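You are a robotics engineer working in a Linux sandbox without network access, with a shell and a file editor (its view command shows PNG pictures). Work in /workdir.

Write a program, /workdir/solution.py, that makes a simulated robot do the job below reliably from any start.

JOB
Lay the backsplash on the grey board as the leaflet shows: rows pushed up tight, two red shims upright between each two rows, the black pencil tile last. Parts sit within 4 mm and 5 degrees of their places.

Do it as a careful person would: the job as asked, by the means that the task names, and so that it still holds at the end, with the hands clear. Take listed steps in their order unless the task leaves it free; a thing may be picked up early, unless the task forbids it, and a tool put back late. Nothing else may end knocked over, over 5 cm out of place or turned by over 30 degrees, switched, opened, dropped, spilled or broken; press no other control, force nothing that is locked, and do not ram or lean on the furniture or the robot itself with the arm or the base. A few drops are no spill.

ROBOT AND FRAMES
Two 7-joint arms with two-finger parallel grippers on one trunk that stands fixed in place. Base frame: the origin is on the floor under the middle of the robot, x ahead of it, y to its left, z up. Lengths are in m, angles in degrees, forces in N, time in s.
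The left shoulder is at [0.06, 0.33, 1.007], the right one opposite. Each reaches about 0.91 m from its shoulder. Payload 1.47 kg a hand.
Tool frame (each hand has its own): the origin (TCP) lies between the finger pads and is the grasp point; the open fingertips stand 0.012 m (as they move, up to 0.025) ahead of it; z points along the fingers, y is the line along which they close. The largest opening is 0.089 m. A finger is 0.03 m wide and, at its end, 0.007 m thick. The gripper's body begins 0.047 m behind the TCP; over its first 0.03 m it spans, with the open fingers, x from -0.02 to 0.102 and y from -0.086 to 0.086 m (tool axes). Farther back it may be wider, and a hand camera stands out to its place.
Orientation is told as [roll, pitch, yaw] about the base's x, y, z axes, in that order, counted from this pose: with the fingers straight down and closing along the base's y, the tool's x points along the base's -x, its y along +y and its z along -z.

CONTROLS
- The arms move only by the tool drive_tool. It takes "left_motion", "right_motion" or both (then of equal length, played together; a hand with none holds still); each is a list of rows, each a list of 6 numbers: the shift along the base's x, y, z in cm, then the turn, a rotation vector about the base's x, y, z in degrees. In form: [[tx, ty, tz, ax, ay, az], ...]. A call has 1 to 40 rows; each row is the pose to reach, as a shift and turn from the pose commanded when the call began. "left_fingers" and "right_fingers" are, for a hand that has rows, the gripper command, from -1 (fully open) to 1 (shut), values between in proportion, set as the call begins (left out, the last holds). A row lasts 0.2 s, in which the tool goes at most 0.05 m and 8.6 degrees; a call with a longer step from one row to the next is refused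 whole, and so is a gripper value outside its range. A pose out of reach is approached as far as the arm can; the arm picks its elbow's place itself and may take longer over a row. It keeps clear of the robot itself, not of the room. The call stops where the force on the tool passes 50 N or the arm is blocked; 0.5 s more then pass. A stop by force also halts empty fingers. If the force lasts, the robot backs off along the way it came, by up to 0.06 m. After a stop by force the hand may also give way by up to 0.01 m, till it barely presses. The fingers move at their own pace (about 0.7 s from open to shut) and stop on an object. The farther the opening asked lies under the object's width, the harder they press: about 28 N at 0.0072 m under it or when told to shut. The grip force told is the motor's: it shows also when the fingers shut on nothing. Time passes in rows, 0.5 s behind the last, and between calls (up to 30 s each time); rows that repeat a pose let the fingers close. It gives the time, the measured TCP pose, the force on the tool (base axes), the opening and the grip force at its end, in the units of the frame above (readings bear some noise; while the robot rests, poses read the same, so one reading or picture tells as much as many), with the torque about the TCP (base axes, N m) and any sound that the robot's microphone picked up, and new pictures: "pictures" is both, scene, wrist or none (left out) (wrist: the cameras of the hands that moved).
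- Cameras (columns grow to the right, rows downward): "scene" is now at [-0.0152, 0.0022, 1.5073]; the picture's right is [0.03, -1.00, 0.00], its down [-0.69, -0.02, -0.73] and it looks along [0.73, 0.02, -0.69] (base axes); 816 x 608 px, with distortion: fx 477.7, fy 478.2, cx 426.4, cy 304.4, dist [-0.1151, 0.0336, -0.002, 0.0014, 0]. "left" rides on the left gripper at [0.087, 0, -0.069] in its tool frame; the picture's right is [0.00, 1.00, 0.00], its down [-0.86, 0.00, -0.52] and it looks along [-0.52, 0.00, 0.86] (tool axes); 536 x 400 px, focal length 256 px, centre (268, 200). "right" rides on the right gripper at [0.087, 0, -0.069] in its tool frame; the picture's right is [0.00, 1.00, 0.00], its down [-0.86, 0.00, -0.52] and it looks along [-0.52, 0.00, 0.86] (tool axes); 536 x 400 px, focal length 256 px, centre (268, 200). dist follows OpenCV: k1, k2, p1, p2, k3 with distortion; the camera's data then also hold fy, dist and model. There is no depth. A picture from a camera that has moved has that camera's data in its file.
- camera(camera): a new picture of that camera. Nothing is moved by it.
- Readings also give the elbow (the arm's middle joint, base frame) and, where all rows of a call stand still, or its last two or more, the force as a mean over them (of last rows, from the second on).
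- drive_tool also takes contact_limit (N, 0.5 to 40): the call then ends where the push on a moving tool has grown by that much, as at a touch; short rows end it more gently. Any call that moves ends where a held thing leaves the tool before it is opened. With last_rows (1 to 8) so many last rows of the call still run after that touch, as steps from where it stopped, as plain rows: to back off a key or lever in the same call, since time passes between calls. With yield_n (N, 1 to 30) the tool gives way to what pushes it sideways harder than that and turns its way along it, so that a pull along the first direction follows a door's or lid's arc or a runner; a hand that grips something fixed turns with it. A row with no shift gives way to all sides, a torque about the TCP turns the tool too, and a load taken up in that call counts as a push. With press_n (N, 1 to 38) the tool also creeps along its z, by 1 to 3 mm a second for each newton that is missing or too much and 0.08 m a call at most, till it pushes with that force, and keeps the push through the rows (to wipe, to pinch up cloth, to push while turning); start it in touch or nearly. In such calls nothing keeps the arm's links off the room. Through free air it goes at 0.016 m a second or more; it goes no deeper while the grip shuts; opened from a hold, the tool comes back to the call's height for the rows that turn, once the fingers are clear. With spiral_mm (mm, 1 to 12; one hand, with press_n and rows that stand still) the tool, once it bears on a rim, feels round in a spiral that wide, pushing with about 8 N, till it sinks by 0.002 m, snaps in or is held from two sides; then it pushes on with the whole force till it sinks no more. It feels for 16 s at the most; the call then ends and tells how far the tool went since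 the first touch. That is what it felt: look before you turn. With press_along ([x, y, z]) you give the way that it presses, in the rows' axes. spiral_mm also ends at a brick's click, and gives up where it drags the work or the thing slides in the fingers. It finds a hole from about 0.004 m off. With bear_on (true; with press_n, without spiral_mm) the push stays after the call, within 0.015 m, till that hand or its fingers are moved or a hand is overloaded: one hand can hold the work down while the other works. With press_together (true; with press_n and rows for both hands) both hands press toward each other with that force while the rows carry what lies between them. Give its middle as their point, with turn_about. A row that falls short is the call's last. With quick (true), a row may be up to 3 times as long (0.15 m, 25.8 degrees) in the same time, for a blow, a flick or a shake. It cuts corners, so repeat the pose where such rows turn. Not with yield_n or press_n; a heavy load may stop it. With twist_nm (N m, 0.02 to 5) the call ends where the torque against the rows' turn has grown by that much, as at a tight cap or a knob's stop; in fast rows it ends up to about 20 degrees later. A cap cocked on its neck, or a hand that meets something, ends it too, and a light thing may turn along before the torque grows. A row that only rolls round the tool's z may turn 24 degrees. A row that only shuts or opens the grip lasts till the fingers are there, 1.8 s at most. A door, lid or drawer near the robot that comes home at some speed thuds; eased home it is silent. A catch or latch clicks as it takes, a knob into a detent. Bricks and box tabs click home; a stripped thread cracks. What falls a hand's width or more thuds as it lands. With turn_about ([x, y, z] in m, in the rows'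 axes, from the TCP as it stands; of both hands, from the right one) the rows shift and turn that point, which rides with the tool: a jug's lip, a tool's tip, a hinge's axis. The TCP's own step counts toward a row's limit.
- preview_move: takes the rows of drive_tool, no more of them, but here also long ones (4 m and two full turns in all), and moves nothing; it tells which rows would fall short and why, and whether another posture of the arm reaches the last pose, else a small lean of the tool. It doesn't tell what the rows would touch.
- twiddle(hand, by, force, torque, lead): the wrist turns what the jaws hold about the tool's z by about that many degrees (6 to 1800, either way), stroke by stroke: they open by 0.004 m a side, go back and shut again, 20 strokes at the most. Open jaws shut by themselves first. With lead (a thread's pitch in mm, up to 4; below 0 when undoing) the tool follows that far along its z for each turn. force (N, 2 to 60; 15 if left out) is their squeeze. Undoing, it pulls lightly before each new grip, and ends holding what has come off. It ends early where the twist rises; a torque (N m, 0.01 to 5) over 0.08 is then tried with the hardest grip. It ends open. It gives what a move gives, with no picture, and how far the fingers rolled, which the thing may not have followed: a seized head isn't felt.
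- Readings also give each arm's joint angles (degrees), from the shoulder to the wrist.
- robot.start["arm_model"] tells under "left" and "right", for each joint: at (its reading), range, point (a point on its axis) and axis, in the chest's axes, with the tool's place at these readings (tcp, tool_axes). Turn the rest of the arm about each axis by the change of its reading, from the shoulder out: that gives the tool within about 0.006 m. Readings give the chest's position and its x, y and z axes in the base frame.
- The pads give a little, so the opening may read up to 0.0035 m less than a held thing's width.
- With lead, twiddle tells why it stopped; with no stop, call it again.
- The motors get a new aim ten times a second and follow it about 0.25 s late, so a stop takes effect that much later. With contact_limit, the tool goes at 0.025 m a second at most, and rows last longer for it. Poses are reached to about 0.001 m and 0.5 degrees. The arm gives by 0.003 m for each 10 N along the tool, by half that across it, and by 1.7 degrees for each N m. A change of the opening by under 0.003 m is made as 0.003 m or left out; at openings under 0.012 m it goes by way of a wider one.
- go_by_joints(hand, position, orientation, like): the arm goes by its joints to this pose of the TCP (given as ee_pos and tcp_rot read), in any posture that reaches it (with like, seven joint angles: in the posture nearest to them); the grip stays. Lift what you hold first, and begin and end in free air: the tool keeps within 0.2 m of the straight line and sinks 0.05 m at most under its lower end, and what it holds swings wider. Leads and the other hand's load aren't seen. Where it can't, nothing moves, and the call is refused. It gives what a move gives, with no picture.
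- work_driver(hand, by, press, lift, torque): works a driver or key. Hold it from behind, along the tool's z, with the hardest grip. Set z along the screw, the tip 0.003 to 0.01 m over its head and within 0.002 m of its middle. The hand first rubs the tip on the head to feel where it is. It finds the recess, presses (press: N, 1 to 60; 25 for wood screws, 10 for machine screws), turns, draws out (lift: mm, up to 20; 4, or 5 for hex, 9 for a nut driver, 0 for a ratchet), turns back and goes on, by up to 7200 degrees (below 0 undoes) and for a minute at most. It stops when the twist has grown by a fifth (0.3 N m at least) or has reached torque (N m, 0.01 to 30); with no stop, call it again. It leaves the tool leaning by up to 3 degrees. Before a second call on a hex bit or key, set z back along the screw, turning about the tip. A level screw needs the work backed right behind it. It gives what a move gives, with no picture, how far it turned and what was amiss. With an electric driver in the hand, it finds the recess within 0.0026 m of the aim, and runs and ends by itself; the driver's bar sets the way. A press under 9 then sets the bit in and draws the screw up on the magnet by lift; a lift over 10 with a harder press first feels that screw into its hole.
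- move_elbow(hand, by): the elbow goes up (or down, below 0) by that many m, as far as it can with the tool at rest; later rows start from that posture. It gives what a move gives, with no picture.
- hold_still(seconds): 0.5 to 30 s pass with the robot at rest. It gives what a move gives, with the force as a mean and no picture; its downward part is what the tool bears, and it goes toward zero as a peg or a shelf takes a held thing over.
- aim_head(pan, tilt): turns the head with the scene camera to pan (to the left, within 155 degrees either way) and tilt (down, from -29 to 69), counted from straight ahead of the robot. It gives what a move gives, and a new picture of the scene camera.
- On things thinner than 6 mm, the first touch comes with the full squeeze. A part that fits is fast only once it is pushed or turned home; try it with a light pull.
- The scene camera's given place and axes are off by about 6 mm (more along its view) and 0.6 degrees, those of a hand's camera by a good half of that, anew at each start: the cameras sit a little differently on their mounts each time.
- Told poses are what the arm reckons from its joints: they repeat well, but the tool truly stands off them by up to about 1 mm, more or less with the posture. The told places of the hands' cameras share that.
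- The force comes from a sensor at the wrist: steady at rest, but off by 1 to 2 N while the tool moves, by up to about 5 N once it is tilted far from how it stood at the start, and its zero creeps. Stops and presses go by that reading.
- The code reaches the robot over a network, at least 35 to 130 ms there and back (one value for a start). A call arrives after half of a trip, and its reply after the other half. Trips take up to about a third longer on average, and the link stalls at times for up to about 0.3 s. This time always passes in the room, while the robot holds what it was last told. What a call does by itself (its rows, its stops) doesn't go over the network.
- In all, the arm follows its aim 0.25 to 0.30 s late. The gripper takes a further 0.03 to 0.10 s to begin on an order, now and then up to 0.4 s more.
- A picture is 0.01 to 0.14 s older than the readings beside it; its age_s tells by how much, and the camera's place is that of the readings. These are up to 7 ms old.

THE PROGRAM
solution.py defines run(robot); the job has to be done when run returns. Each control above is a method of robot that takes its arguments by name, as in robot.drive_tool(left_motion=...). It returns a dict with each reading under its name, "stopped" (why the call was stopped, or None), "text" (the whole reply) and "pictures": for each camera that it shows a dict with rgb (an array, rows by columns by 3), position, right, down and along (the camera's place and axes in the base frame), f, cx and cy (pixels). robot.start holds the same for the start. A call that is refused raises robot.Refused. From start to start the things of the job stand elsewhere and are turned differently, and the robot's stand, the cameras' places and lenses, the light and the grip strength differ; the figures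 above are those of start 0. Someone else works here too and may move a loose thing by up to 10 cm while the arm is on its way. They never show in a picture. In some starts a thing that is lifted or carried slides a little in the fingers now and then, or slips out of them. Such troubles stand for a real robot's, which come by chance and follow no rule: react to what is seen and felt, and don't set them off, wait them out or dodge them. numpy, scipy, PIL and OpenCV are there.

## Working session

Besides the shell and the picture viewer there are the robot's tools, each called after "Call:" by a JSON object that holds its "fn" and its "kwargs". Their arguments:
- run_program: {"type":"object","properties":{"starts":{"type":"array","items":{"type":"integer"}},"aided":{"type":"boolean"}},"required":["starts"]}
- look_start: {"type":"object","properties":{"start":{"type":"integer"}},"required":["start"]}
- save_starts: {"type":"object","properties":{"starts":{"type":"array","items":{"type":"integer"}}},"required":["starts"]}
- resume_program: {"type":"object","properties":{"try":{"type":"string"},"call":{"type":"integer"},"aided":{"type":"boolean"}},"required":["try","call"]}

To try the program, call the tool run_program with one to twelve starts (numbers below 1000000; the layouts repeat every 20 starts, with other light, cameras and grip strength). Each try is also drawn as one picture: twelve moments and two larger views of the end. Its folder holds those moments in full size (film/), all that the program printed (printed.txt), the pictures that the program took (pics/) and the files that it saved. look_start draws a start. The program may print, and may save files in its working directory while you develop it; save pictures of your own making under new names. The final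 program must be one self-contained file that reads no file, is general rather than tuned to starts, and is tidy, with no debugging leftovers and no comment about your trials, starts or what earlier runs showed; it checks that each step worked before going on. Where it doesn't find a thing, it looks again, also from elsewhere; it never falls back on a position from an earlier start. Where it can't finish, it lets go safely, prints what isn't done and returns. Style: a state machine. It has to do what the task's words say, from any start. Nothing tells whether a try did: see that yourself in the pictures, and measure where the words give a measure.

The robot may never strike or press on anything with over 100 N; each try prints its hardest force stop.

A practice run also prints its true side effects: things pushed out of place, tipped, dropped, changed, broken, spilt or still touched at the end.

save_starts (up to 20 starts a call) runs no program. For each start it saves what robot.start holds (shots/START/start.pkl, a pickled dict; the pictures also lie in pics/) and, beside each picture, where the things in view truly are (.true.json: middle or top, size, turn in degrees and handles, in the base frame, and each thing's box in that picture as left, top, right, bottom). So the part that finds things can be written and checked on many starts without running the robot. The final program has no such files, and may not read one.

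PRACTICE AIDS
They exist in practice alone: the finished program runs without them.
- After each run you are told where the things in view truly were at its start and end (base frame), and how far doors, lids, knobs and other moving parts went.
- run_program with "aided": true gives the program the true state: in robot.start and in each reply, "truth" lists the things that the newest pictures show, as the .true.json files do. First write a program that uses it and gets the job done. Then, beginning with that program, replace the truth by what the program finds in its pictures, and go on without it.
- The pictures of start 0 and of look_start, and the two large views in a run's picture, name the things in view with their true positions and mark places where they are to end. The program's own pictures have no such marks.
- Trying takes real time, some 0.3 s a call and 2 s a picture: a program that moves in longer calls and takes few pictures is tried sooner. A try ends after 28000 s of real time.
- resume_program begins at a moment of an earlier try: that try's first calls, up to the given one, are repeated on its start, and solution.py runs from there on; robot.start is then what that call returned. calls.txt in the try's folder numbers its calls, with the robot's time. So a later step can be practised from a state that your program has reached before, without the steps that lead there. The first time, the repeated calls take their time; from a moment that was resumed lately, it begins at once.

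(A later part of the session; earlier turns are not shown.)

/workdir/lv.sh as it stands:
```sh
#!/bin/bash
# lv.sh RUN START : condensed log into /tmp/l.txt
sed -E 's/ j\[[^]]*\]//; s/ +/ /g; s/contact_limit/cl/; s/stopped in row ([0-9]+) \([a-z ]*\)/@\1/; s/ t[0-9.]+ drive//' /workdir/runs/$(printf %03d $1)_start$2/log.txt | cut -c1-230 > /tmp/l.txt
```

```bash
cd /workdir && cat src/d_bench.py src/z_dev.py; cat t_66.py
```

```text
# ------------------------------------------------------------------------------------------------------ bench

FINGER_GAP = 0.011            # a row is laid this far from the one before it, which leaves room for a finger
SHIM_PLAY = 0.003             # a shim goes into a gap this much wider than itself, where it cannot topple
LARGE_ERRORS = (0.004, 0.0027, 5.0)          # along u, along v and in yaw
SPAN_U, SPAN_V = (-0.07, 0.36), (-0.62, 0.62)
LEAST_ROOM, AMPLE_ROOM = FINGER_THICKNESS + 0.0035, FINGER_THICKNESS + 0.011
# The corners of the hand camera and of the gripper's body, in the tool's frame.
HAND_CORNERS = np.array([(x, sign * y, z) for sign in (-1, 1) for x, y, z in
                         ((0.105, 0.03, -0.045), (0.115, 0.03, -0.09), (0.02, 0.08, -0.047), (-0.02, 0.08, -0.047))])


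@dataclass(eq=False)
class Slot:
    """A part's place in the pattern.  The part is first set down slack farther from the near batten."""
    kind: Kind
    row: int
    u: float
    v: float
    slack: float = 0.0
    part: Part = None
    pushed_to: float = None
    checked: bool = False
    corrections: int = 0

    @property
    def at_end(self):
        return abs(self.v) + self.kind.size[0] / 2 > SHIM_V

    @property
    def backed(self):
        """Whether something stops the part when it is pushed: the batten, a shim or, for the pencil, the last row."""
        return self.row == 0 or self.at_end

    def fill(self, part, pushed_to=None):
        self.part, self.pushed_to, self.checked = part, pushed_to, False

    def __str__(self):
        return f"{self.kind.name} of row {self.row + 1} at {self.v * 1000:+.0f} mm"


def pattern():
    """The slots row by row, in the order of the work; the pencil tile makes a row of its own."""
    rows, edge = [], 0.0
    for row, tiles in enumerate((*ROWS, ((PENCIL, 0.0),))):
        slots = []
        for kind, v in tiles:
            slot = Slot(kind, row, row * PITCH - JOINT * (kind is PENCIL) + kind.size[1] / 2, v)
            slot.u += 0.0 if slot.backed else row * SPARE
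            slot.slack = edge + FINGER_GAP + kind.size[1] / 2 - slot.u
            slots.append(slot)
        edge = max(slot.u + slot.kind.size[1] / 2 for slot in slots)
        if 0 < row < len(ROWS):
            slots += [Slot(SHIM, row, row * PITCH - JOINT / 2, v, SHIM_PLAY / 2) for v in (SHIM_V, -SHIM_V)]
        rows.append(slots)
    return rows


class Bench:
    """What is known of the bench: the board, the racks, the loose parts, the filled slots and the failed grips."""

    def __init__(self, board):
        self.board = board
        self.rows = pattern()
        self.slots = [slot for row in self.rows for slot in row]
        self.loose, self.racks, self.leaflet_foot = [], {}, None
        self.found, self.doubted, self.failed_grips, self.drawn_from = [], [], [], []

    # -- what stands where

    @property
    def table(self):
        return self.board.origin[2] - BOARD.size[2]

    @property
    def parts(self):
        return self.loose + [slot.part for slot in self.slots if slot.part]

    def block(self, u, v, length, width, height):
        """A fixed thing that stands on the table."""
        middle = self.board.outward((u, v, height / 2 - BOARD.size[2]))
        return Part(middle, self.board.axes, Kind("fixture", None, (length, width, height), None))

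    @property
    def things(self):
        """The table, the board with its battens, the racks and the parts."""
        (length, width, height), wide = BOARD.size, BATTEN_WIDTH
        battens = [self.block((length - wide) / 2, sign * (width + wide) / 2, length + wide, wide,
                              height + BATTEN_HEIGHT) for sign in (-1, 1)]
        battens.append(self.block(-wide / 2, 0, wide, width, height + BATTEN_HEIGHT))
        flats = [self.block(0, 0, 2.0, 2.0, 0), self.block(length / 2, 0, length, width, height)]
        return flats + battens + list(self.racks.values()) + self.parts

    def floor(self, point):
        """The height of the highest thing under a point."""
        return max(thing.top for thing in self.things if thing.distance(point) < 0)

    def over_board(self, point):
        return self.block(BOARD.size[0] / 2, 0, *BOARD.size).distance(point) < 0

    def over_rack(self, point):
        return any(rack.distance(point) < 0 for rack in self.racks.values())

    def in_groove(self, part):
        return part.kind in (SHIM, EDGEWISE_SHIM) and self.over_rack(part.origin)

    def rack_beside(self, point):
        """The rack on the same side of the board as a point, or None."""
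        return self.racks.get(np.sign(self.board.inward(point)[1]))

    def standing_shim(self, point):
        """A shim that stands along the rows at a point: in a rack, on the board or on the table."""
        floor = self.table + RACK_FLOOR * self.over_rack(point) + BOARD.size[2] * self.over_board(point)
        return Part(point, spin(self.board.yaw + 90), SHIM).resting_on(floor)

    def vacancy(self, near):
        """A point on top of the rack on the side of another point where there is room for a shim, or None."""
        rack, sign = self.rack_beside(near), np.sign(self.board.inward(near)[1])
        if not rack:
            return None
        points = (rack.outward((0, sign * way * (RACK[1] / 2 - 0.02), RACK[2] / 2)) for way in (-1, 0, 1))
        shims = [part for part in self.loose if part.kind.colour == "red" and self.over_rack(part.origin)]
        return next((point for point in points if all(shim.distance(point) > 0.035 for shim in shims)), None)

    def missing(self):
        """The kinds of which fewer parts are known than the pattern asks for."""
        short = Counter(slot.kind.name for slot in self.slots) - Counter(part.kind.name for part in self.parts)
        return [kind for kind in (*TILES, SHIM) if short[kind.name]]

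    def strayed(self, part):
        """Whether a loose part has toppled or rests on another thing; a shim may first wait for room in the rack."""
        if part.kind in TILES or part.kind is FLAT_SHIM and self.vacancy(part.origin) is None:
            return part.top > self.table + part.kind.size[2] + 0.003
        if part.kind is EDGEWISE_SHIM:
            return all(other.distance(part.origin) > 0.045 for other in self.loose if other.kind is SHIM)
        return part.kind is not SHIM or self.over_board(part.origin)

    def stuck(self, part):
        """Whether a part cannot be drawn along: it is in a groove, lies tilted, or has stayed put at an earlier try."""
        stayed = any(np.linalg.norm(point - part.origin) < 0.005 for point in self.drawn_from)
        return stayed or self.in_groove(part) or abs(part.axes[2, 2]) < 0.95

    def confirmed(self, part):
        """Take note of a doubt about a part; tells whether a search has just borne it out after the same doubt."""
        again = any(np.linalg.norm(point - part.origin) < 0.008 for point in self.doubted)
        self.doubted.append(part.origin)
        return again and part in self.found

    def admit(self, part):
        """Take note of a part that was found; if it lies all but in a place that is due, it counts as laid."""
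        row = min(slot.row for slot in self.slots if not slot.part)
        slots = [slot for slot in self.rows[row] if not slot.part and slot.kind is part.kind and self.fits(slot, part)]
        if slots:
            self.place(slots[0], part)
        else:
            self.loose.append(part)
            self.found.append(part)

    def place(self, slot, part):
        """Take note of a part in its slot; a tile is yet to be pushed, unless a later row stands behind it."""
        slot.fill(part, None if slot.kind is SHIM or self.open_behind(slot) else 0.0)

    def line_up(self):
        """Take note that the pencil tile has pushed the tiles of the last row into one line."""
        tiles = [slot for slot in self.rows[-2] if slot.kind is not SHIM]
        for slot in tiles:
            slot.u = min(other.u for other in tiles)

    # -- the pattern

    def target(self, slot, off_u=0.0, off_v=0.0):
        """The slot's part as it is to lie, or off that place by some amount."""
        return Part(self.board.outward((slot.u + off_u, slot.v + off_v, slot.kind.size[2] / 2)),
                    spin(self.board.yaw + 90), slot.kind)

    def error(self, slot, part=None):
        """How far a part, or else the slot's own, is from the slot's place: along u, along v and in yaw."""
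        part = part or slot.part
        u, v, _ = self.board.inward(part.origin)
        return u - slot.u, v - slot.v, wrap(part.yaw - self.board.yaw - 90, slot.kind.turn)

    def residue(self, slot):
        """The error of a laid part, less what a push is still to remove.

        A slight overlap with a neighbour is an error of measurement; with a larger one the part rests on it.
        Once a later row stands behind a part, only large errors count.
        """
        u, v, yaw = self.error(slot)
        low, high = self.lane(slot)
        within = np.clip(v, min(low - slot.v, 0), max(high - slot.v, 0))
        v = within if abs(v - within) < 0.002 else v
        errors = np.array([0, v, 0] if slot.pushed_to is None else [u - slot.pushed_to, v, yaw])
        return errors if self.open_behind(slot) else errors * (abs(errors) > LARGE_ERRORS)

    def in_place(self, slot):
        """Whether a part is pushed up and within tolerance; the tiles fix the yaw of a shim, so its lean counts."""
        u, v, angle = self.error(slot)
        if slot.kind is SHIM:
            angle = np.degrees(np.arccos(min(slot.part.axes[2, 2], 1)))
        return (slot.kind is SHIM or slot.pushed_to == 0) and all(np.abs([u, v, angle]) <= TOLERANCE)

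    def fits(self, slot, part):
        """Whether a part lies on the board so near a slot's place that a push or a shift brings it there."""
        u, v, yaw = self.error(slot, part)
        least = -0.006 if slot.kind is SHIM else 2 * self.aim(slot) - SHIM_PLAY
        return least < u < 0.015 and abs(v) < 0.01 and abs(yaw) < 6 and part.top < self.target(slot).top + 0.002

    def aim(self, slot):
        """How far short of its place a tile is to be pushed for now: it leaves a gap until its shim is in."""
        waiting = any(other.kind is SHIM and not other.part and abs(other.v - slot.v) < slot.kind.size[0] / 2
                      for other in self.rows[slot.row])
        return SHIM_PLAY if waiting else 0.0

    def open_behind(self, slot):
        return not any(other.part for other in self.slots if other.row > slot.row)

    def lane(self, slot):
        """The range of v within which a slot's tile fits between the battens and its laid neighbours."""
        low, high = -BOARD.size[1] / 2, BOARD.size[1] / 2
        for other in self.rows[slot.row]:
            if other.part and other is not slot and other.kind is not SHIM and slot.kind is not SHIM:
                v = self.board.inward(other.part.origin)[1]
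                if other.v > slot.v:
                    high = min(high, v - other.part.half[0])
                else:
                    low = max(low, v + other.part.half[0])
        return low + slot.kind.size[0] / 2, high - slot.kind.size[0] / 2

    # -- room for the hand

    def clearance(self, points, apart_from=None):
        """Distances, seen from above, of some points from all that rises above them; fingers thicken farther up."""
        distances = [np.ones(points.shape[:-1])]
        for thing in self.things:
            rise = thing.top - points[..., 2]
            if thing is not apart_from and rise.max() > 0.002:
                bulge = np.interp(rise, (0.0076, 0.008, 0.036, 0.045), (0, 0.007, 0.007, 0.016))
                distances.append(np.where(rise > 0.002, thing.distance(points) - bulge, 1))
        return np.min(distances, 0)

    def room(self, part, tips):
        """The free width beside a part, on its worse side, for fingertips that go down to a frame."""
        if any(np.linalg.norm(tips.origin - failed.origin) < 0.006 and abs(tips.axes[:, 1] @ failed.axes[:, 1]) > 0.98
               for failed in self.failed_grips):
            return 0.0
        if part.kind is SHIM and self.in_groove(part):
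            gaps = [other.distance(tips.origin) for other in self.loose if other is not part and self.in_groove(other)]
            return AMPLE_ROOM if min(gaps, default=1.0) > FINGER_WIDTH / 2 + 0.002 else 0.0
        along, widths = np.linspace(-1, 1, 13) * (FINGER_WIDTH / 2 + 0.002), np.arange(0, AMPLE_ROOM, 0.0005)
        sides = np.array([lattice(along, sign * (part.half[1] + widths)) for sign in (-1, 1)])
        free = self.clearance(tips.outward(sides), part).min((0, 1)) > 0
        return AMPLE_ROOM if free.all() else widths[free.argmin()]

    def hand_is_clear(self, pose):
        """Whether the hand stays above all things, and in front of the leaflet."""
        corners = frame_of(pose).outward(HAND_CORNERS)
        u, v, h = self.board.inward(np.linspace(corners[:, None], corners[None], 5)).T
        if np.any(u - LEAFLET_SLOPE * h > np.interp(v, *self.leaflet_foot)):
            return False
        return h.min() > SHIM.size[2] + 0.005 or self.clearance(corners - 0.005 * UP).min() > 0

    def free_spots(self, kind, yaw, sign, span_v):
        """A part laid at spots on one side of the table: first those with ample room, and of these the nearest."""
        us, vs = np.arange(0.21, kind.size[0] / 2 - 0.011, -0.015), sign * np.arange(*span_v, 0.015)
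        spots = [Part(point, spin(yaw), kind).resting_on(self.table)
                 for point in self.board.outward(lattice(us, vs)).reshape(-1, 3)]
        rooms = self.clearance(np.array([spot.footprint for spot in spots])).min((1, 2))
        ways = np.linalg.norm([spot.origin - self.board.outward((0.13, 0, 0)) for spot in spots], axis=1)
        return [spots[k] for k in np.argsort(ways / 50 - np.minimum(rooms, 0.035))]


# ================================================================================== development logging only
import time as _time, traceback as _tb
np.set_printoptions(precision=4, suppress=True, linewidth=200)
_LOG = open("log.txt", "w")
def _p(*a):
    _LOG.write(" ".join(map(str, a)) + "\n"); _LOG.flush()
_J = []
def _pp(part):
    b = _J[0].bench.board
    e = Rotation.from_matrix(b.axes.T @ part.axes).as_euler("xyz", degrees=True)
    return "%s uvh %s rpy %s m%.2f" % (part.kind.name, (b.inward(part.origin) * 1000).round(1), e.round(1), part.match)
class _Robot:
    def __init__(s, r):
        s._r = r; s.start = r.start; s.Refused = r.Refused; s.n = 0; s.t = 0; s.truth = []
    def __getattr__(s, name):
        f = getattr(s._r, name)
        def g(**k):
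            s.n += 1
            r = f(**k); s.t = r.get("t", s.t)
            side = k.get("hand") or ("left" if "left_motion" in k else "right" if "right_motion" in k else None)
            if side:
                b = _J[0].bench.board if _J[0].bench else Frame(np.zeros(3), np.eye(3))
                _p("   #%d t%.1f %s %s n%d uvh%s rot%s F%s w%.4f j%s %s %s" % (
                    s.n, s.t, name[:5], side[0], len(k.get(side + "_motion", [])), (b.inward(r[side + "_ee_pos"]) * 1000).round(1),
                    np.array(r[side + "_tcp_rot"]).round(1), np.array(r[side + "_ft_force"]).round(1), r[side + "_grip_width"],
                    np.array(r[side + "_joint angles"]).round().astype(int),
                    " ".join("%s=%s" % (a, k[a]) for a in ("contact_limit", "press_n") if a in k) + (" PIC" if r.get("pictures") else ""), (r["stopped"] or "").replace("the force on the tool changed by as much as was asked","TOUCH").split("; the commanded")[0][:150]))
            else:
                _p("   #%d %s" % (s.n, name))
            if r.get("pictures") and r.get("truth"):
                s.truth = r["truth"]["things"] if isinstance(r["truth"], dict) else r["truth"]
                if side and _J[0].bench:
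                    for t in s.truth:
                        if np.linalg.norm(np.array(t["centre"][:2]) - r[side + "_ee_pos"][:2]) < 0.035:
                            _p("        TRUE", t["name"], (b.inward(t["centre"]) * 1000).round(1), t["yaw"], "tilt", t["tilt"])
            return r
        return g
import pickle as _pk
_REC = {"views": {}, "fits": []}
_vinit, _refine = View.__init__, refine
def _vi(self, picture, mount=np.zeros(6), grey=None, hidden=()):
    _vinit(self, picture, mount, grey, hidden)
    self.n = _J[0].robot.n
    _REC["views"][self.n] = dict(pos=np.array(picture["position"]), mount=mount, grey=grey, hidden=hidden, truth=_J[0].robot.truth)
View.__init__ = _vi
def refine(views, part, freedom=FLAT, reach=0.008, above=-np.inf, start=(0,) * 6):
    r = _refine(views, part, freedom, reach, above, start)
    _REC["fits"].append(dict(views=[v.n for v in views], origin=part.origin, axes=part.axes, kind=part.kind.name, freedom=freedom, reach=reach, above=above, out=(r.origin, r.axes, r.match), state=_J[0].now))
    return r
def _truth():
    b = _J[0].bench.board
    return "; ".join("%s %s y%.0f t%.1f" % (t["name"], (b.inward(t["centre"]) * 1000).round(1), t["yaw"], t["tilt"]) for t in _J[0].robot.truth
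                     if _J[0]._near is not None and np.linalg.norm(np.array(t["centre"][:2]) - _J[0]._near[:2]) < 0.045)
def _wrap_state(name):
    f = getattr(Job, name)
    def g(self):
        t0 = _time.process_time(); self.now = name
        _p("%s [%s]" % (name.upper(), self.slot))
        try:
            r = f(self)
        except (Setback, self.robot.Refused) as e:
            _p("  SETBACK", e); _EV.append("%d:%s:%s" % (self.robot.n, name, str(e)[:60])); raise
        if name == "calibrate":
            _p("  board", self.bench.board.origin, self.bench.board.yaw, [a.mount * 1000 for a in self.arms], self.head_mount * 1000)
        if name == "survey":
            for p in self.bench.loose: _p("  loose", _pp(p))
        if name == "read_rack":
            rk = self.bench.rack_beside(self.part.origin); self._near = None
            _p("  RACK", " ; ".join(("edge " if p.kind is EDGEWISE_SHIM else "") + "%.0f m%.2f" % (self.bench.board.inward(p.origin)[1] * 1000, p.match) for p in self.bench.loose if self.bench.in_groove(p) and rk.distance(p.origin) < 0),
               "| TRUE", " ; ".join("%s t%.0f" % ((self.bench.board.inward(t["centre"]) * 1000).round(), t["tilt"]) for t in self.robot.truth if "shim" in t["name"] and rk.distance(np.array(t["centre"])) < 0.05))
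        if name == "approach": _p("  seen", _pp(self.part), self.plan and (self.plan.arm.side, self.plan.pose[3:].round(1), self.plan.room))
        if name in ("inspect", "push") and self.slot.part: _p("  laid", _pp(self.slot.part), "err", (np.array(self.bench.error(self.slot)) * (1000, 1000, 1)).round(1))
        if name == "check":
            for s in self.bench.slots:
                if s.part: _p("  check", _pp(s.part), "err", (np.array(self.bench.error(s)) * (1000, 1000, 1)).round(1))
        if name in ("free", "shift", "centre", "park", "stand_up", "turn_over") or name == "seek" and r is State.SURVEY: _EV.append("%d:%s" % (self.robot.n, name.upper()))
        dt = _time.process_time() - t0
        if dt > 1.5: _p("  cpu %.1f" % dt)
        return r
    setattr(Job, name, g)
_EV = []
for _s in State:
    if _s is not State.DONE: _wrap_state(_s.name.lower())
_examine = Job.examine
def _ex(self, point, kinds):
    n0 = self.robot.n; known = [(p.origin, p.axes, p.kind.name, p.kind.size) for p in self.bench.parts]
    r = _examine(self, point, kinds); self._near = r.origin if r else point
    _REC.setdefault("examined", []).append(dict(views=[n for n in _REC["views"] if n > n0], point=point, kinds=[k.name for k in kinds], known=known,
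        racks={k: (p.origin, p.axes) for k, p in self.bench.racks.items()}, out=r and (r.origin, r.axes, r.kind.name, r.kind.size, r.match)))
    _p("  examined", (self.bench.board.inward(point) * 1000).round(), "->", r and (_pp(r), r.kind.size), "| TRUE", _truth())
    return r
Job.examine = _ex
# test of the recoveries: open the fingers at a random point of some carries
_DROP = dict(DROPS)
_bring = Job.bring
def _br(self, *waypoints):
    arm, kind = self.arm, self.held.kind
    if self.now == "carry" and kind is SHIM and self.bench.over_rack(arm.pose[:3]) and not self._dropped.get(self.slot) and self._rng.random() < _DROP.get("rack", 0):
        self._dropped[self.slot] = 1; b = self.bench; rack = b.rack_beside(arm.pose[:3])
        here = rack.inward(arm.pose[:3])[1]; vs = [rack.inward(p.origin)[1] - here for p in b.loose if b.in_groove(p) and rack.distance(p.origin) < 0]
        d = min(vs, key=abs) if vs else -np.sign(here) * 0.07; way = b.board.axes[:, 1] * np.sign(d); mode = self._rng.choice(["tip", "shove", "both"])
        length = abs(d) - 0.028 + self._rng.uniform(0, 0.045) * (mode != "tip")
        length = min(length, 0.066 - here * np.sign(d) - 0.028 * sum(np.sign(v) == np.sign(d) for v in vs))
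        p0 = raised(arm.pose, 0.001); arm.creep(p0, shifted(p0, way * max(length, 0.001)), step=0.004)
        if mode != "shove":
            back = self._rng.uniform(0.022, 0.04); up = raised(arm.pose, 0.03)
            p1 = shifted(raised(arm.pose, 0.004), -way * back) + (0, 0, 0, 0, 0, 0); p1[4] = 42
            centre = shifted(raised(arm.pose, 0.007), -way * back)[:3] + frame_of(arm.pose).axes @ self.held.origin
            p1 = shifted(p1, centre - frame_of(p1).outward(self.held.origin))
            arm.glide(up, raised(p1, 0.03)); arm.feel(p1, step=0.002)
        arm.set_fingers(0.026); arm.glide(raised(arm.pose, 0.04))
        raise Setback("TEST rack " + mode)
    if self.now == "carry" and kind is SHIM and self.bench.over_rack(arm.pose[:3]) and not self._dropped.get(self.slot) and self._rng.random() < _DROP.get("beside", 0):
        self._dropped[self.slot] = 1; b = self.bench; up = raised(arm.pose, 0.045)
        p1 = shifted(raised(arm.pose, self._rng.uniform(0.025, 0.05)), b.board.axes[:, 0] * self._rng.choice([-1, 1, 1]) * self._rng.uniform(0.004, 0.02))
        p1[4] = self._rng.choice([0, 25, 42]); arm.glide(up, at_height(p1, up[2]), p1)
        arm.set_fingers(0.026); arm.glide(raised(arm.pose, 0.02))
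        raise Setback("TEST beside")
    if self.now == "carry" and self._dropped.get(self.slot, 0) < _DROP.get("times", 1) and self._rng.random() < _DROP.get(kind.colour, _DROP.get("tile", 0)):
        self._dropped[self.slot] = self._dropped.get(self.slot, 0) + 1
        z = max(waypoints[-1][2], arm.pose[2] + 0.04); path = [at_height(p, z) for p in (arm.pose, *waypoints)]
        s = np.cumsum([0] + [np.linalg.norm((b - a)[:3]) + 1e-6 for a, b in zip(path, path[1:])])
        at = lambda d: np.array([np.interp(d, s, c) for c in np.array(path).T])
        d = s[-1] * self._rng.uniform(-0.1, 1.05) if "late" not in _DROP else s[-1] - self._rng.uniform(0, _DROP["late"]); d = min(max(d, 0), s[-1])
        arm.glide(*[p for p, k in zip(path, s) if k < d], at(d))
        step = min(0.02, 6 / (1e-6 + max(np.linalg.norm((at(d + 0.001 * k + 0.001) - at(d + 0.001 * k))[3:]) for k in range(60)) / 0.001))
        arm.drive([at(d + step * k * ("late" not in _DROP)) for k in (1, 2, 3)], opening=arm.opening + 0.02)
        raise Setback("TEST drop of " + kind.name)
    return _bring(self, *waypoints)
Job.bring = _br
_survey = Job.survey
def _sv(self):
    global TO_UPEND
    r = _survey(self)
    if not hasattr(self, "_flipped"):
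        self._flipped = True
        for p in self.bench.loose:
            if p.kind in TILES[3 * ("halves" in _DROP):6] and self._rng.random() < _DROP.get("flip", 0):
                p.kind = p.kind._replace(name="flip me"); TO_UPEND += (p.kind,)
    return r
Job.survey = _sv
def run(robot):
    r = _Robot(robot); j = Job(r); _J.append(j)
    j._dropped = {}; j._rng = np.random.default_rng(int(np.sum(robot.start["pictures"]["scene"]["rgb"], dtype=np.int64)))
    import builtins
    globals()["print"] = lambda *a: None if str(a[0]).startswith("Setback") else builtins.print(*a)
    try:
        j.run()
    except Exception:
        _p(_tb.format_exc()); print(_tb.format_exc())
    if j.bench: _REC["board"] = (j.bench.board.origin, j.bench.board.axes)
    _pk.dump(_REC, open("rec.pkl", "wb"))
    _p("EVENTS", " | ".join(_EV))
    print("calls", r.n, "t", r.t, "setbacks", j.setbacks)
exec(open('/workdir/t_mc.py').read().split("if __name__")[0])
j,b=mk(46); b.loose=[b.standing_shim(b.board.outward((.295,.222,0)))]
for rpy in ([0.9,-30.2,-179.8],[-1,30.4,0.4]):
    p=Part(b.board.outward((.3017,.3016,.013)),b.board.axes@Rotation.from_euler('xyz',rpy,degrees=True).as_matrix(),EDGEWISE_SHIM)
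    for (tips,room) in j.grips(p,None):
        arm=j.arms[0]; tips=Frame(tips.origin,tips.axes@spin(arm.handy(tips.yaw)-tips.yaw))
        for tilt in (-30,-15)+TILTS:
            pose=pose_on(tips,.04,tilt); print(room,tilt,pose.round(3),round(arm.stretch(pose),3),b.hand_is_clear(pose))
```

```bash
cd /workdir && cat t_mc.py; ls runs | tail -5; ls runs/038* ; cat seg.sh; cat ev.sh; cat ed.py
```

```text
import glob,pickle,sys,time
exec(''.join(open(f).read() for f in sorted(glob.glob('/workdir/src/[a-y]_*.py'))))
class R:
    start={f'{s}_{k}':v for s in('left','right') for k,v in (('ee_pos',[0.3,0,1]),('tcp_rot',[0,0,0]))}
L=pickle.load(open('leaf.pkl','rb'))
def mk(k):
    j=Job(R); o,a,f=L[k]; b=j.bench=Bench(Frame(o,a)); b.leaflet_foot=f
    for s in(-1,1): b.racks[s]=b.block(.295,.29*s,*RACK)
    return j,b
if __name__=='__main__':
  bad=0;t0=time.time(); tl=Counter()
  for k in L:
    j,b=mk(k)
    for s in(-1,1):
        for v in (.228,.29,.352):
            p=b.standing_shim(b.board.outward((.297,s*v,0))); b.loose=[p]
            slot=[x for x in b.slots if x.kind is SHIM and x.v*s>0][0]; g=j.best_grip(p,slot)
            if not g or g.arm.sign!=s: print('no grip',k,s,v); continue
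            j.arm=g.arm; tl[(round(g.pose[4]),round(j.facing(p)[4]))]+=1
  print(tl,time.time()-t0)
  rng=np.random.default_rng(0); res=Counter(); pts=[]
  for n in range(500):
    k=rng.choice(list(L)); j,b=mk(k)
    s=rng.choice([-1,1]); 
    for v in (.228,.29,.352):
        if rng.random()<.4: b.loose.append(b.standing_shim(b.board.outward((.295,s*v,0))))
    while True:
        u,v=rng.normal(.295,.035),s*rng.uniform(.19,.39); yaw=rng.choice([rng.uniform(-180,180),rng.normal(0,15),rng.normal(90,8)])
        p=Part(b.board.outward((u,v,0)),spin(yaw),FLAT_SHIM).resting_on(b.table)
        if b.racks[s].distance(p.footprint).min()>0: break
    c=replace(p,axes=p.axes@spin(90),kind=CROSSWISE_SHIM)
    if j.roomy_grip(p): r='flat'
    elif j.roomy_grip(c): r='cross'
    elif j.best_grip(p,None): r='tight'
    else: r='none'
    res[r]+=1
    if r in('tight','none'): pts.append((r,int(k)%20,round(float(b.board.origin[0]),2),round(u*1000),round(v*1000),round(wrap(yaw,180)),round(1000*np.interp(v,*b.leaflet_foot))))
  print(res)
  for p in sorted(pts): print(p)
038_start62
038_start66
038_start69
038_start71
038_start78
runs/038_start61:
calls.txt
film
film.png
log.txt
pics
printed.txt
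rec.pkl
solution.py

runs/038_start62:
calls.txt
film
film.png
log.txt
pics
printed.txt
rec.pkl
solution.py

runs/038_start66:
calls.txt
film
film.png
log.txt
pics
printed.txt
rec.pkl
solution.py

runs/038_start69:
calls.txt
film
film.png
log.txt
pics
printed.txt
rec.pkl
solution.py

runs/038_start71:
calls.txt
film
film.png
log.txt
pics
printed.txt
rec.pkl
solution.py

runs/038_start78:
calls.txt
film
film.png
log.txt
pics
printed.txt
rec.pkl
solution.py
#!/bin/bash
# seg.sh RUN START FROM TO [all]
cd /workdir; ./lv.sh $1 $2; a=$(grep -n "#$3 " /tmp/l.txt | head -1 | cut -d: -f1); b=$(grep -n "#$4 " /tmp/l.txt | head -1| cut -d: -f1); [ -z "$b" ] && b='$'
if [ -n "$5" ]; then sed -n "${a},${b}p" /tmp/l.txt; else sed -n "${a},${b}p" /tmp/l.txt | grep -v "^ #.* n[0-9]* .*w0.0[0-9]* $"; fi | grep -v "^CHOOSE" | grep -v "^ check .* tile" | grep -v "^CHECK" | sed 's/\[None\]//; s/uvh//' | cut -c1-200
#!/bin/bash
for d in /workdir/runs/$(printf %03d $1)_*; do echo "== ${d##*start}: $(tail -1 $d/log.txt | sed 's/EVENTS//; s/carry:TEST drop of/drop/g; s/the //g; s/ tile//g; s/a part slipped from \(left\|right\) hand/SLIP/g' | tr '|' '\n' | awk '{k=$0; sub(/^ *[0-9]+:/,"",k); c[k]++; if (c[k]<=4) printf "%s|", $0; else if (c[k]==5) printf " (more%s)|", k}' | sed 's/ | */|/g' | cut -c1-900)"; done
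F={'A':'src/a_model.py','B':'src/b_vision.py','C':'src/c_arm.py','D':'src/d_bench.py','J':'src/e_job.py','Z':'src/z_dev.py'}
def sub(f,a,b,n=1):
    f=F.get(f,f); s=open(f).read(); assert a in s,(f,a); open(f,'w').write(s.replace(a,b) if n==0 else s.replace(a,b,n))
def between(f,a,b,new):
    f=F.get(f,f); s=open(f).read(); i=s.index(a); j=s.index(b,i) if b else len(s); open(f,'w').write(s[:i]+new+s[j:])
```

```bash
cd /workdir && cat src/b_vision.py
```

```text
# ----------------------------------------------------------------------------------------------------- vision

def ramp(values, low, high):
    return np.clip((values - low) / (high - low), 0, 1)


def softened(misses):
    """Misses with the large ones shrunk, so that outliers weigh little in a sum of squares."""
    return np.sign(misses) * np.sqrt(np.log1p(misses ** 2))


class View:
    """A picture with its camera's pose, corrected for the way the camera sits on its mount."""

    def __init__(self, picture, mount=np.zeros(6), grey=None, hidden=()):
        self.picture = picture
        self.logs = np.log(np.asarray(picture["rgb"], np.float32) + 5)
        self.grey = np.zeros(3, np.float32) if grey is None else grey
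        self.signals = {}
        self.remount(mount)
        self.clear = np.zeros(self.logs.shape[:2], np.float32)
        self.clear[2:-2, 2:-2] = 1
        self.clear[self.silhouette(hidden) > 0] = 0

    def remount(self, mount):
        told = Frame(np.array(self.picture["position"], float),
                     np.column_stack([self.picture[k] for k in ("right", "down", "along")]))
        self.camera = Frame(told.outward(mount[:3]), told.axes @ Rotation.from_rotvec(mount[3:]).as_matrix())

    def project(self, points):
        local, lens = self.camera.inward(points), self.picture
        depth = np.maximum(local[..., 2], 0.01)
        x, y = local[..., 0] / depth, local[..., 1] / depth
        if lens.get("dist") is not None:
            k1, k2, p1, p2, k3 = lens["dist"]
            r2 = x * x + y * y
            gain = 1 + r2 * (k1 + r2 * (k2 + r2 * k3))
            x, y = (x * gain + 2 * p1 * x * y + p2 * (r2 + 2 * x * x),
                    y * gain + p1 * (r2 + 2 * y * y) + 2 * p2 * x * y)
        return np.stack([lens["f"] * x + lens["cx"], lens.get("fy", lens["f"]) * y + lens["cy"]], -1)

    def silhouette(self, blocks):
        """A mask of the pixels that some blocks take up, each given by its corners."""
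        mask = np.zeros(self.clear.shape, np.uint8)
        for corners in blocks:
            cv2.fillConvexPoly(mask, cv2.convexHull((4 * self.project(corners)).astype(np.int32)), 1, shift=2)
        return mask

    @staticmethod
    def read(image, pixels):
        """Values of an image at a two-dimensional array of pixel positions."""
        pixels = pixels.astype(np.float32)
        return cv2.remap(image, pixels[..., 0], pixels[..., 1], cv2.INTER_LINEAR)

    def signal(self, colour):
        """An image that runs from 0 to about 1 with the likeness to a colour; the board serves as grey card."""
        if colour not in self.signals:
            r, g, b = np.moveaxis(self.logs - self.grey, -1, 0)
            light, cool, green = (r + g + b) / 3, b - r, g - (r + b) / 2
            neutral = np.minimum(ramp(-cool, -0.30, -0.12), ramp(-green, -0.14, -0.07))
            self.signals[colour] = {
                "grey": lambda: ramp(cool, 0.0, 0.4),
                "white": lambda: ramp(b, -0.3, 0.45) * neutral,
                "green": lambda: ramp(green, 0.02, 0.17) * ramp(cool, -0.40, -0.15),
                "blue": lambda: ramp(cool, -0.05, 0.35) * ramp(-green, -0.14, -0.06),
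                "black": lambda: ramp(-r, 0.0, 0.7) * ramp(cool, -0.45, -0.2) * neutral,
                "red": lambda: ramp(r - g, 0.25, 0.9),
                "bare": lambda: ramp(-abs(cool + 0.22), -0.105, -0.045) * ramp(light, -0.5, -0.25) * neutral,
            }[colour]().astype(np.float32)
        return self.signals[colour]

    def unexplained(self, colour, known):
        """The signal of a colour, apart from what the known parts account for; bare clay does not pass for white."""
        blocks = [part.outward(CORNERS * (part.half + 0.003)) for part in known if part.kind.colour == colour]
        signal = self.signal(colour) * self.clear * (1 - self.silhouette(blocks))
        return signal * (1 - self.signal("bare")) if colour == "white" else signal

    def mean_logs(self, points):
        """The median log colour at those of the points that are in sight."""
        pixels = self.project(points.reshape(1, -1, 3))
        return np.median(self.read(self.logs, pixels)[self.read(self.clear, pixels) > 0.99], axis=0)


def search(view, kind, frame, span_u, span_v, floor, known=(), cell=0.002):
    """Further parts of a kind that lie flat at the height floor within two spans of a frame, the best first."""
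    length, width, height = kind.size
    border = int(np.hypot(length, width) / 2 / cell) + 8
    us, vs = (np.arange(low - border * cell, high + border * cell, cell) for low, high in (span_u, span_v))
    points = frame.outward(lattice(us, vs))
    points[..., 2] = floor + (kind.glaze.foot + height) / 2
    pixels = view.project(points)
    plan, seen = view.read(view.signal(kind.colour), pixels), view.read(view.clear, pixels) > 0.99
    fresh = view.read(view.unexplained(kind.colour, known), pixels)
    core = cv2.blur(plan * seen, (int(0.6 * width / cell) | 1,) * 2) > 0.4
    core[:border] = core[-border:] = core[:, :border] = core[:, -border:] = False
    middles = np.argwhere(core)
    if not len(middles):
        return []
    inside, outside = (cv2.blur(np.where(seen, image, fill).astype(np.float32), (2, 2)).ravel()
                       for image, fill in (((plan + 3 * fresh) / 4, 0.2), (fresh, 0.6)))
    along, across = np.linspace(-1, 1, 12) * (length / 2 - 0.005), np.linspace(-1, 1, 6) * (width / 2 - 0.005)
    strips = [lattice(along, [sign * (width / 2 + 0.0055)]) for sign in (-1, 1)]
    strips += [lattice([sign * (length / 2 + 0.0055)], across) for sign in (-1, 1)]
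    index = middles @ (len(vs), 1)
    yaws = np.arange(-kind.turn / 2, kind.turn / 2, np.degrees(0.004 / length))

    def mean(image, offsets, yaw):
        steps = np.ceil(offsets.reshape(-1, 3) @ spin(yaw)[:2].T / cell).astype(int) @ (len(vs), 1)
        return image[index[:, None] + steps].mean(1)

    scores = []
    for yaw in yaws:
        around = np.array([mean(outside, strip, yaw) for strip in strips])
        scores.append(mean(inside, lattice(along, across), yaw) - (around.max(0) + around.mean(0)) / 2)
    best, turns = np.max(scores, 0), yaws[np.argmax(scores, 0)]
    found = []
    while best.max() > 0.28:
        k = best.argmax()
        origin = np.append(points[tuple(middles[k])][:2], floor + height / 2)
        found.append(Part(origin, spin(frame.yaw + turns[k]), kind, best[k]))
        best[found[-1].distance(points[middles[:, 0], middles[:, 1]]) < 0.4 * width] = 0
    return found


def red_patches(view, frame, span_u, span_v, z, known=(), cell=0.001):
    """The middles of further shim-sized red patches within two spans of a frame, taken to lie at height z."""
    points = frame.outward(lattice(np.arange(*span_u, cell), np.arange(*span_v, cell)))
    points[..., 2] = z
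    red = (view.read(view.unexplained("red", known), view.project(points)) > 0.4).astype(np.uint8)
    count, labels = cv2.connectedComponents(cv2.morphologyEx(red, cv2.MORPH_OPEN, np.ones((5, 5))))
    patches = sorted((points[labels == label] for label in range(1, count)), key=len, reverse=True)
    return [patch.mean(0) for patch in patches if 0.0001 < len(patch) * cell ** 2 < 0.003]


def white_front(view, frame, span_u, span_v, z, cell=0.002):
    """How near a broad white thing comes within two spans of a frame: values of v, and the least u for each."""
    us, vs = np.arange(*span_u, cell), np.arange(*span_v, cell)
    points = frame.outward(lattice(us, vs))
    points[..., 2] = z
    white = view.read(view.signal("white"), view.project(points)) > 0.4
    near = cv2.blur(white.astype(np.float32), (31, 19)) > 0.14
    return vs, np.where(near.any(0), us[near.argmax(0)], span_u[1])


def outline(view, part, above):
    """Points (in the part's axes) on the edges that bound the part's colour in a view, with the edges' ways."""
    foot, _, radius, rim = part.kind.glaze
    half = part.half - (rim, rim, 0)
    bounds = np.array([UP * foot - half, half])
    eye = part.inward(view.camera.origin)
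    facing = np.array([eye < bounds[0], eye > bounds[1]])
    points, ways = [], []
    for way, (a, b) in enumerate(((1, 2), (0, 2), (0, 1))):
        low, high = bounds[:, way]
        for i, j in ((0, 0), (0, 1), (1, 0), (1, 1)):
            if facing[i, a] == facing[j, b] or high - low < 0.0125:
                continue
            corner, outward, direction = np.zeros(3), np.zeros(3), np.eye(3)[way]
            corner[[a, b]], outward[[a, b]] = (bounds[i, a], bounds[j, b]), (2 * i - 1, 2 * j - 1)
            if outward[2] > 0:
                normal = np.cross(direction, eye - corner)
                corner += radius * (normal * np.sign(normal @ outward) / np.linalg.norm(normal) - outward)
            stations = np.linspace(low + 0.003, high - 0.003, int(np.clip((high - low) / 0.002, 8, 30)))
            points += [corner + direction * station for station in stations]
            ways += [direction] * len(stations)
    keep = part.outward(points)[:, 2] > above
    return np.array(points)[keep], np.array(ways)[keep]


Edges = namedtuple("Edges", "points pixels normals strengths doubts")


def edges(view, part, reach, above):
    """Where the colour ends across a part's outline, up to reach away from it."""
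    points, ways = outline(view, part, above)
    if not len(points):
        return Edges(points, np.zeros((0, 2)), np.zeros((0, 2)), np.zeros(0), np.zeros(0))
    pixels = view.project(part.outward(points))
    tangents = view.project(part.outward(points + 0.001 * ways)) - pixels
    tangents /= np.linalg.norm(tangents, axis=1, keepdims=True) + 1e-9
    normals = tangents[:, ::-1] * (1, -1)
    normals *= np.sign(((pixels - view.project(part.origin)) * normals).sum(1, keepdims=True))
    foot, doubt, *_ = part.kind.glaze
    lower = points - UP * doubt * np.isclose(points[:, 2:] + part.half[2], foot)
    doubts = abs(((view.project(part.outward(lower)) - pixels) * normals).sum(1))

    span = max(2.5, reach * view.picture["f"] / np.linalg.norm(part.origin - view.camera.origin))
    offsets = np.arange(-np.ceil(span) - 2, np.ceil(span) + 2.1, 0.5)
    lines = pixels[:, None] + offsets[:, None] * normals[:, None]
    profiles = np.mean([view.read(view.signal(part.kind.colour), lines + k * tangents[:, None]) for k in (-1, 0, 1)], 0)
    seen = view.read(view.clear, lines) > 0.99
    drops = (profiles[:, :-6] - profiles[:, 6:] + profiles[:, 2:-4] - profiles[:, 4:-2]) * (seen[:, :-6] & seen[:, 6:])
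    offsets = offsets[3:-3]
    peak = np.clip((drops * (1 - 0.3 * (offsets / span) ** 2)).argmax(1), 1, len(offsets) - 2)
    before, top, after = (drops[np.arange(len(points)), peak + k] for k in (-1, 0, 1))
    shifts = offsets[peak] + 0.25 * np.clip((after - before) / np.maximum(2 * top - before - after, 1e-6), -2, 2)
    keep = seen[:, seen.shape[1] // 2 - 4:seen.shape[1] // 2 + 5].all(1)
    return Edges(*(values[keep] for values in (points, pixels + shifts[:, None] * normals, normals, top, doubts)))


# How far a part may be off along and about its own axes; it turns about the middle of its underside.
FLAT, UNTURNED = (0.01, 0.01, 0, 0, 0, 10), (0.01, 0.01, 0, 0, 0, 0)
LEANING, ANY_WAY = (0.008, 0.001, 0, 8, 0, 1), (0.01, 0.01, 0.01, 10, 10, 10)


def refine(views, part, freedom=FLAT, reach=0.008, above=-np.inf, start=(0, 0, 0, 0, 0, 0)):
    """Fit a part's outline to the pictures; its match is the share of the outline that they bear out."""
    scale = np.array(freedom, float)

    def moved(steps):
        change, foot = steps * scale, -part.half * UP
        turn = Rotation.from_rotvec(change[3:], degrees=True).as_matrix()
        return replace(part, origin=part.outward(change[:3] + foot - turn @ foot), axes=part.axes @ turn)

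    def misses(steps, found):
        guess = moved(steps)
        return np.concatenate([((view.project(guess.outward(edge.points)) - edge.pixels) * edge.normals).sum(1)
                               / np.hypot(1, edge.doubts / 1.5) for view, edge in zip(views, found)])

    steps = np.array(start, float)
    for span, softness in ((reach, 3.0), (reach * 0.6, 2.0), (reach * 0.3, 1.5), (0.0015, 1.5)):
        found = [edges(view, moved(steps), span, above) for view in views]
        strong = np.concatenate([edge.strengths for edge in found]) > 0.2
        if strong.sum() < 8:
            return replace(part, match=0.0)
        steps = least_squares(lambda s: np.append(softened(misses(s, found)[strong] / softness), s), steps,
                              max_nfev=15).x
    return replace(moved(steps), match=np.mean(strong & (abs(misses(steps, found)) < 1.8)))


def best_match(parts):
    return max(parts, key=lambda part: part.match, default=None)


def fit_standing(views, shim, above):
    """Fit an upright shim that may lean either way; only what is above a height is in sight."""
    return best_match(refine(views, shim, LEANING, above=above, start=(0, 0, 0, lean, 0, 0)) for lean in (0, -2, 2))


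def red_mask(view, near, known):
    """The pixels of the red patch nearest to a point, apart from those of the known shims."""
    red = (view.unexplained("red", known) > 0.5) * view.silhouette([near + 0.045 * CORNERS])
    pixels = np.argwhere(cv2.morphologyEx(red, cv2.MORPH_OPEN, np.ones((3, 3))))
    if not len(pixels):
        return red
    _, labels = cv2.connectedComponents(cv2.dilate(red, np.ones((7, 7))))
    nearest = pixels[np.linalg.norm(pixels - view.project(near)[::-1], axis=1).argmin()]
    return red * (labels == labels[tuple(nearest)])


def triangulate(views, masks, near):
    """The point in line with the middles of the masks."""
    middles = [np.argwhere(mask).mean(0)[::-1] for mask in masks]
    return least_squares(lambda point: np.ravel([view.project(point) for view in views] - np.array(middles)),
                         near, x_scale=0.001).x


def overlap(views, masks, shim):
    """How well a shim's silhouettes agree with the masks, from 0 to 1."""
    drawn = [view.silhouette(shim.outward(SHIM_BLOCKS)) for view in views]
    shared = sum(cv2.countNonZero(mask & shape) for mask, shape in zip(masks, drawn))
    return shared / (sum(map(cv2.countNonZero, masks + drawn)) - shared)


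def fit_fallen(views, masks, middle):
    """The shim, in whatever attitude, that agrees best with the masks."""
    agreement = partial(overlap, views, masks)
    attitudes = Rotation.from_quat(np.random.default_rng(0).normal(size=(1500, 4))).as_matrix()
    guesses = sorted((Part(middle - 0.002 * axes[:, 2], axes, SHIM) for axes in attitudes), key=agreement)
    return max((refine(views, guess, ANY_WAY, 0.005) for guess in guesses[-12:]), key=agreement)


def find_groove(view, guess, cell=0.0002):
    """The middle of a rack's dark groove near a frame whose first axis runs across it."""
    points = guess.outward(lattice(np.arange(-0.01, 0.01, cell), np.linspace(-0.012, 0.012, 13)))
    width = round(GROOVE / cell)
    light = np.convolve(view.read(view.logs[..., 0], view.project(points)).mean(1), np.ones(width), "valid")
    return points[light.argmin() + width // 2].mean(0)


def find_screw(view, guess, radius):
    """The point at which a view shows a dark screw head on a batten, within radius of a guess, or None."""
    cell, rim = 0.0004, 18
    steps = np.arange(-int(radius / cell) - rim, int(radius / cell) + rim + 1) * cell
    points = guess + lattice(steps, steps)
    pixels = view.project(points)
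    red = view.read(np.exp(view.logs[..., 0]), pixels)
    offsets = lattice(*[np.arange(-rim, rim + 1) * cell] * 2)
    distance = np.linalg.norm(offsets, axis=-1)
    ring, disc = ((distance > 0.0052) & (distance < 0.007)).astype(np.uint8), (distance < 0.0018).astype(np.uint8)
    around = cv2.erode(red * (view.read(view.clear, pixels) > 0.99), ring)
    score = ((around - cv2.dilate(red, disc)) / (around + 10))[rim:-rim, rim:-rim]
    i, j = np.unravel_index(score.argmax(), score.shape)
    if score[i, j] < 0.2:
        return None
    patch = red[i:i + 2 * rim + 1, j:j + 2 * rim + 1]
    bright, dark = np.median(patch[ring > 0]), patch[disc > 0].mean()
    weights = ramp((bright - patch) / (bright - dark), 0.25, 0.75) * (distance < 0.0062)
    return points[i + rim, j + rim] + np.tensordot(weights, offsets, 2) / weights.sum()
```

```bash
cd /workdir && grep -n "examined\|SETBACK\|seen " runs/038_start78/log.txt | tail -20 | cut -c1-260; echo; grep -n "examined\|SETBACK\|seen " runs/038_start66/log.txt | tail -8 | cut -c1-260; python3 -c "
import pickle; L=pickle.load(open('leaf.pkl','rb')); print(list(L))"
```

```text
1147:  examined [340. 275.  -0.] -> ('shim uvh [350.  280.2  -8.9] rpy [ 0.   0.  55.6] m0.90', (0.04, 0.026, 0.0042)) | TRUE tile shim [350.4 279.2  -9. ] y-34 t90.0
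1149:  SETBACK the shim is out of reach
1167:  examined [340. 275.  -0.] -> ('shim uvh [350.2 280.1  -8.9] rpy [ 0.   0.  55.6] m0.91', (0.04, 0.026, 0.0042)) | TRUE tile shim [350.4 279.2  -9. ] y-34 t90.0
1169:  SETBACK the shim is out of reach
1187:  examined [340. 274.  -0.] -> ('shim uvh [350.  280.   -8.9] rpy [ 0.   0.  55.6] m0.92', (0.04, 0.026, 0.0042)) | TRUE tile shim [350.4 279.2  -9. ] y-34 t90.0
1189:  SETBACK the shim is out of reach
1207:  examined [340. 275.  -0.] -> ('shim uvh [350.  280.1  -8.9] rpy [ 0.   0.  55.6] m0.93', (0.04, 0.026, 0.0042)) | TRUE tile shim [350.4 279.2  -9. ] y-34 t90.0
1209:  SETBACK the shim is out of reach
1227:  examined [340. 275.  -0.] -> ('shim uvh [350.1 280.1  -8.9] rpy [ 0.   0.  55.7] m0.92', (0.04, 0.026, 0.0042)) | TRUE tile shim [350.4 279.2  -9. ] y-34 t90.0
1229:  SETBACK the shim is out of reach
1247:  examined [340. 275.  -0.] -> ('shim uvh [350.  280.1  -8.9] rpy [ 0.   0.  55.6] m0.93', (0.04, 0.026, 0.0042)) | TRUE tile shim [350.4 279.2  -9. ] y-34 t90.0
1249:  SETBACK the shim is out of reach
1267:  examined [340. 275.  -0.] -> ('shim uvh [349.9 280.4  -8.9] rpy [ 0.   0.  55.6] m0.90', (0.04, 0.026, 0.0042)) | TRUE tile shim [350.4 279.2  -9. ] y-34 t90.0
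1269:  SETBACK the shim is out of reach
1287:  examined [340. 275.  -0.] -> ('shim uvh [350.  280.4  -8.9] rpy [ 0.   0.  55.6] m0.90', (0.04, 0.026, 0.0042)) | TRUE tile shim [350.4 279.2  -9. ] y-34 t90.0
1289:  SETBACK the shim is out of reach
1307:  examined [340. 275.  -0.] -> ('shim uvh [349.9 280.2  -8.9] rpy [ 0.   0.  55.7] m0.90', (0.04, 0.026, 0.0042)) | TRUE tile shim [350.4 279.2  -9. ] y-34 t90.0
1309:  SETBACK the shim is out of reach
1327:  examined [340. 275.  -0.] -> ('shim uvh [349.9 280.2  -8.9] rpy [ 0.   0.  55.6] m0.92', (0.04, 0.026, 0.0042)) | TRUE tile shim [350.4 279.2  -9. ] y-34 t90.0
1329:  SETBACK the shim is out of reach

1127:  examined [315. 310.  -0.] -> ('shim uvh [301.9 302.2  12.8] rpy [ 1.4 30.   1.5] m0.92', (0.0042, 0.04, 0.026)) | TRUE tile shim [302.9 301.8  13.3] y2 t91.0
1129:  SETBACK the shim is out of reach
1149:  examined [316. 310.  -0.] -> ('shim uvh [301.7 301.4  13. ] rpy [-1.9 30.1 -0.5] m0.90', (0.0042, 0.04, 0.026)) | TRUE tile shim [302.9 301.8  13.3] y2 t91.0
1151:  SETBACK the shim is out of reach
1170:  examined [316. 310.  -0.] -> ('shim uvh [301.8 301.5  12.8] rpy [-0.7 29.9  0.2] m0.90', (0.0042, 0.04, 0.026)) | TRUE tile shim [302.9 301.8  13.3] y2 t91.0
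1172:  SETBACK the shim is out of reach
1190:  examined [316. 310.  -0.] -> ('shim uvh [301.7 301.5  13.6] rpy [-0.8 29.9  0.1] m0.92', (0.0042, 0.04, 0.026)) | TRUE tile shim [302.9 301.8  13.3] y2 t91.0
1192:  SETBACK the shim is out of reach
[40, 60, 21, 1, 61, 22, 62, 23, 3, 43, 24, 4, 25, 5, 45, 26, 6, 46, 27, 7, 47, 28, 8, 48, 29, 49, 10, 30, 110, 50, 11, 31, 51, 12, 32, 52, 13, 33, 113, 53, 73, 14, 34, 54, 15, 35, 55, 16, 36, 56, 17, 37, 57, 18, 38, 58, 39, 59]
```

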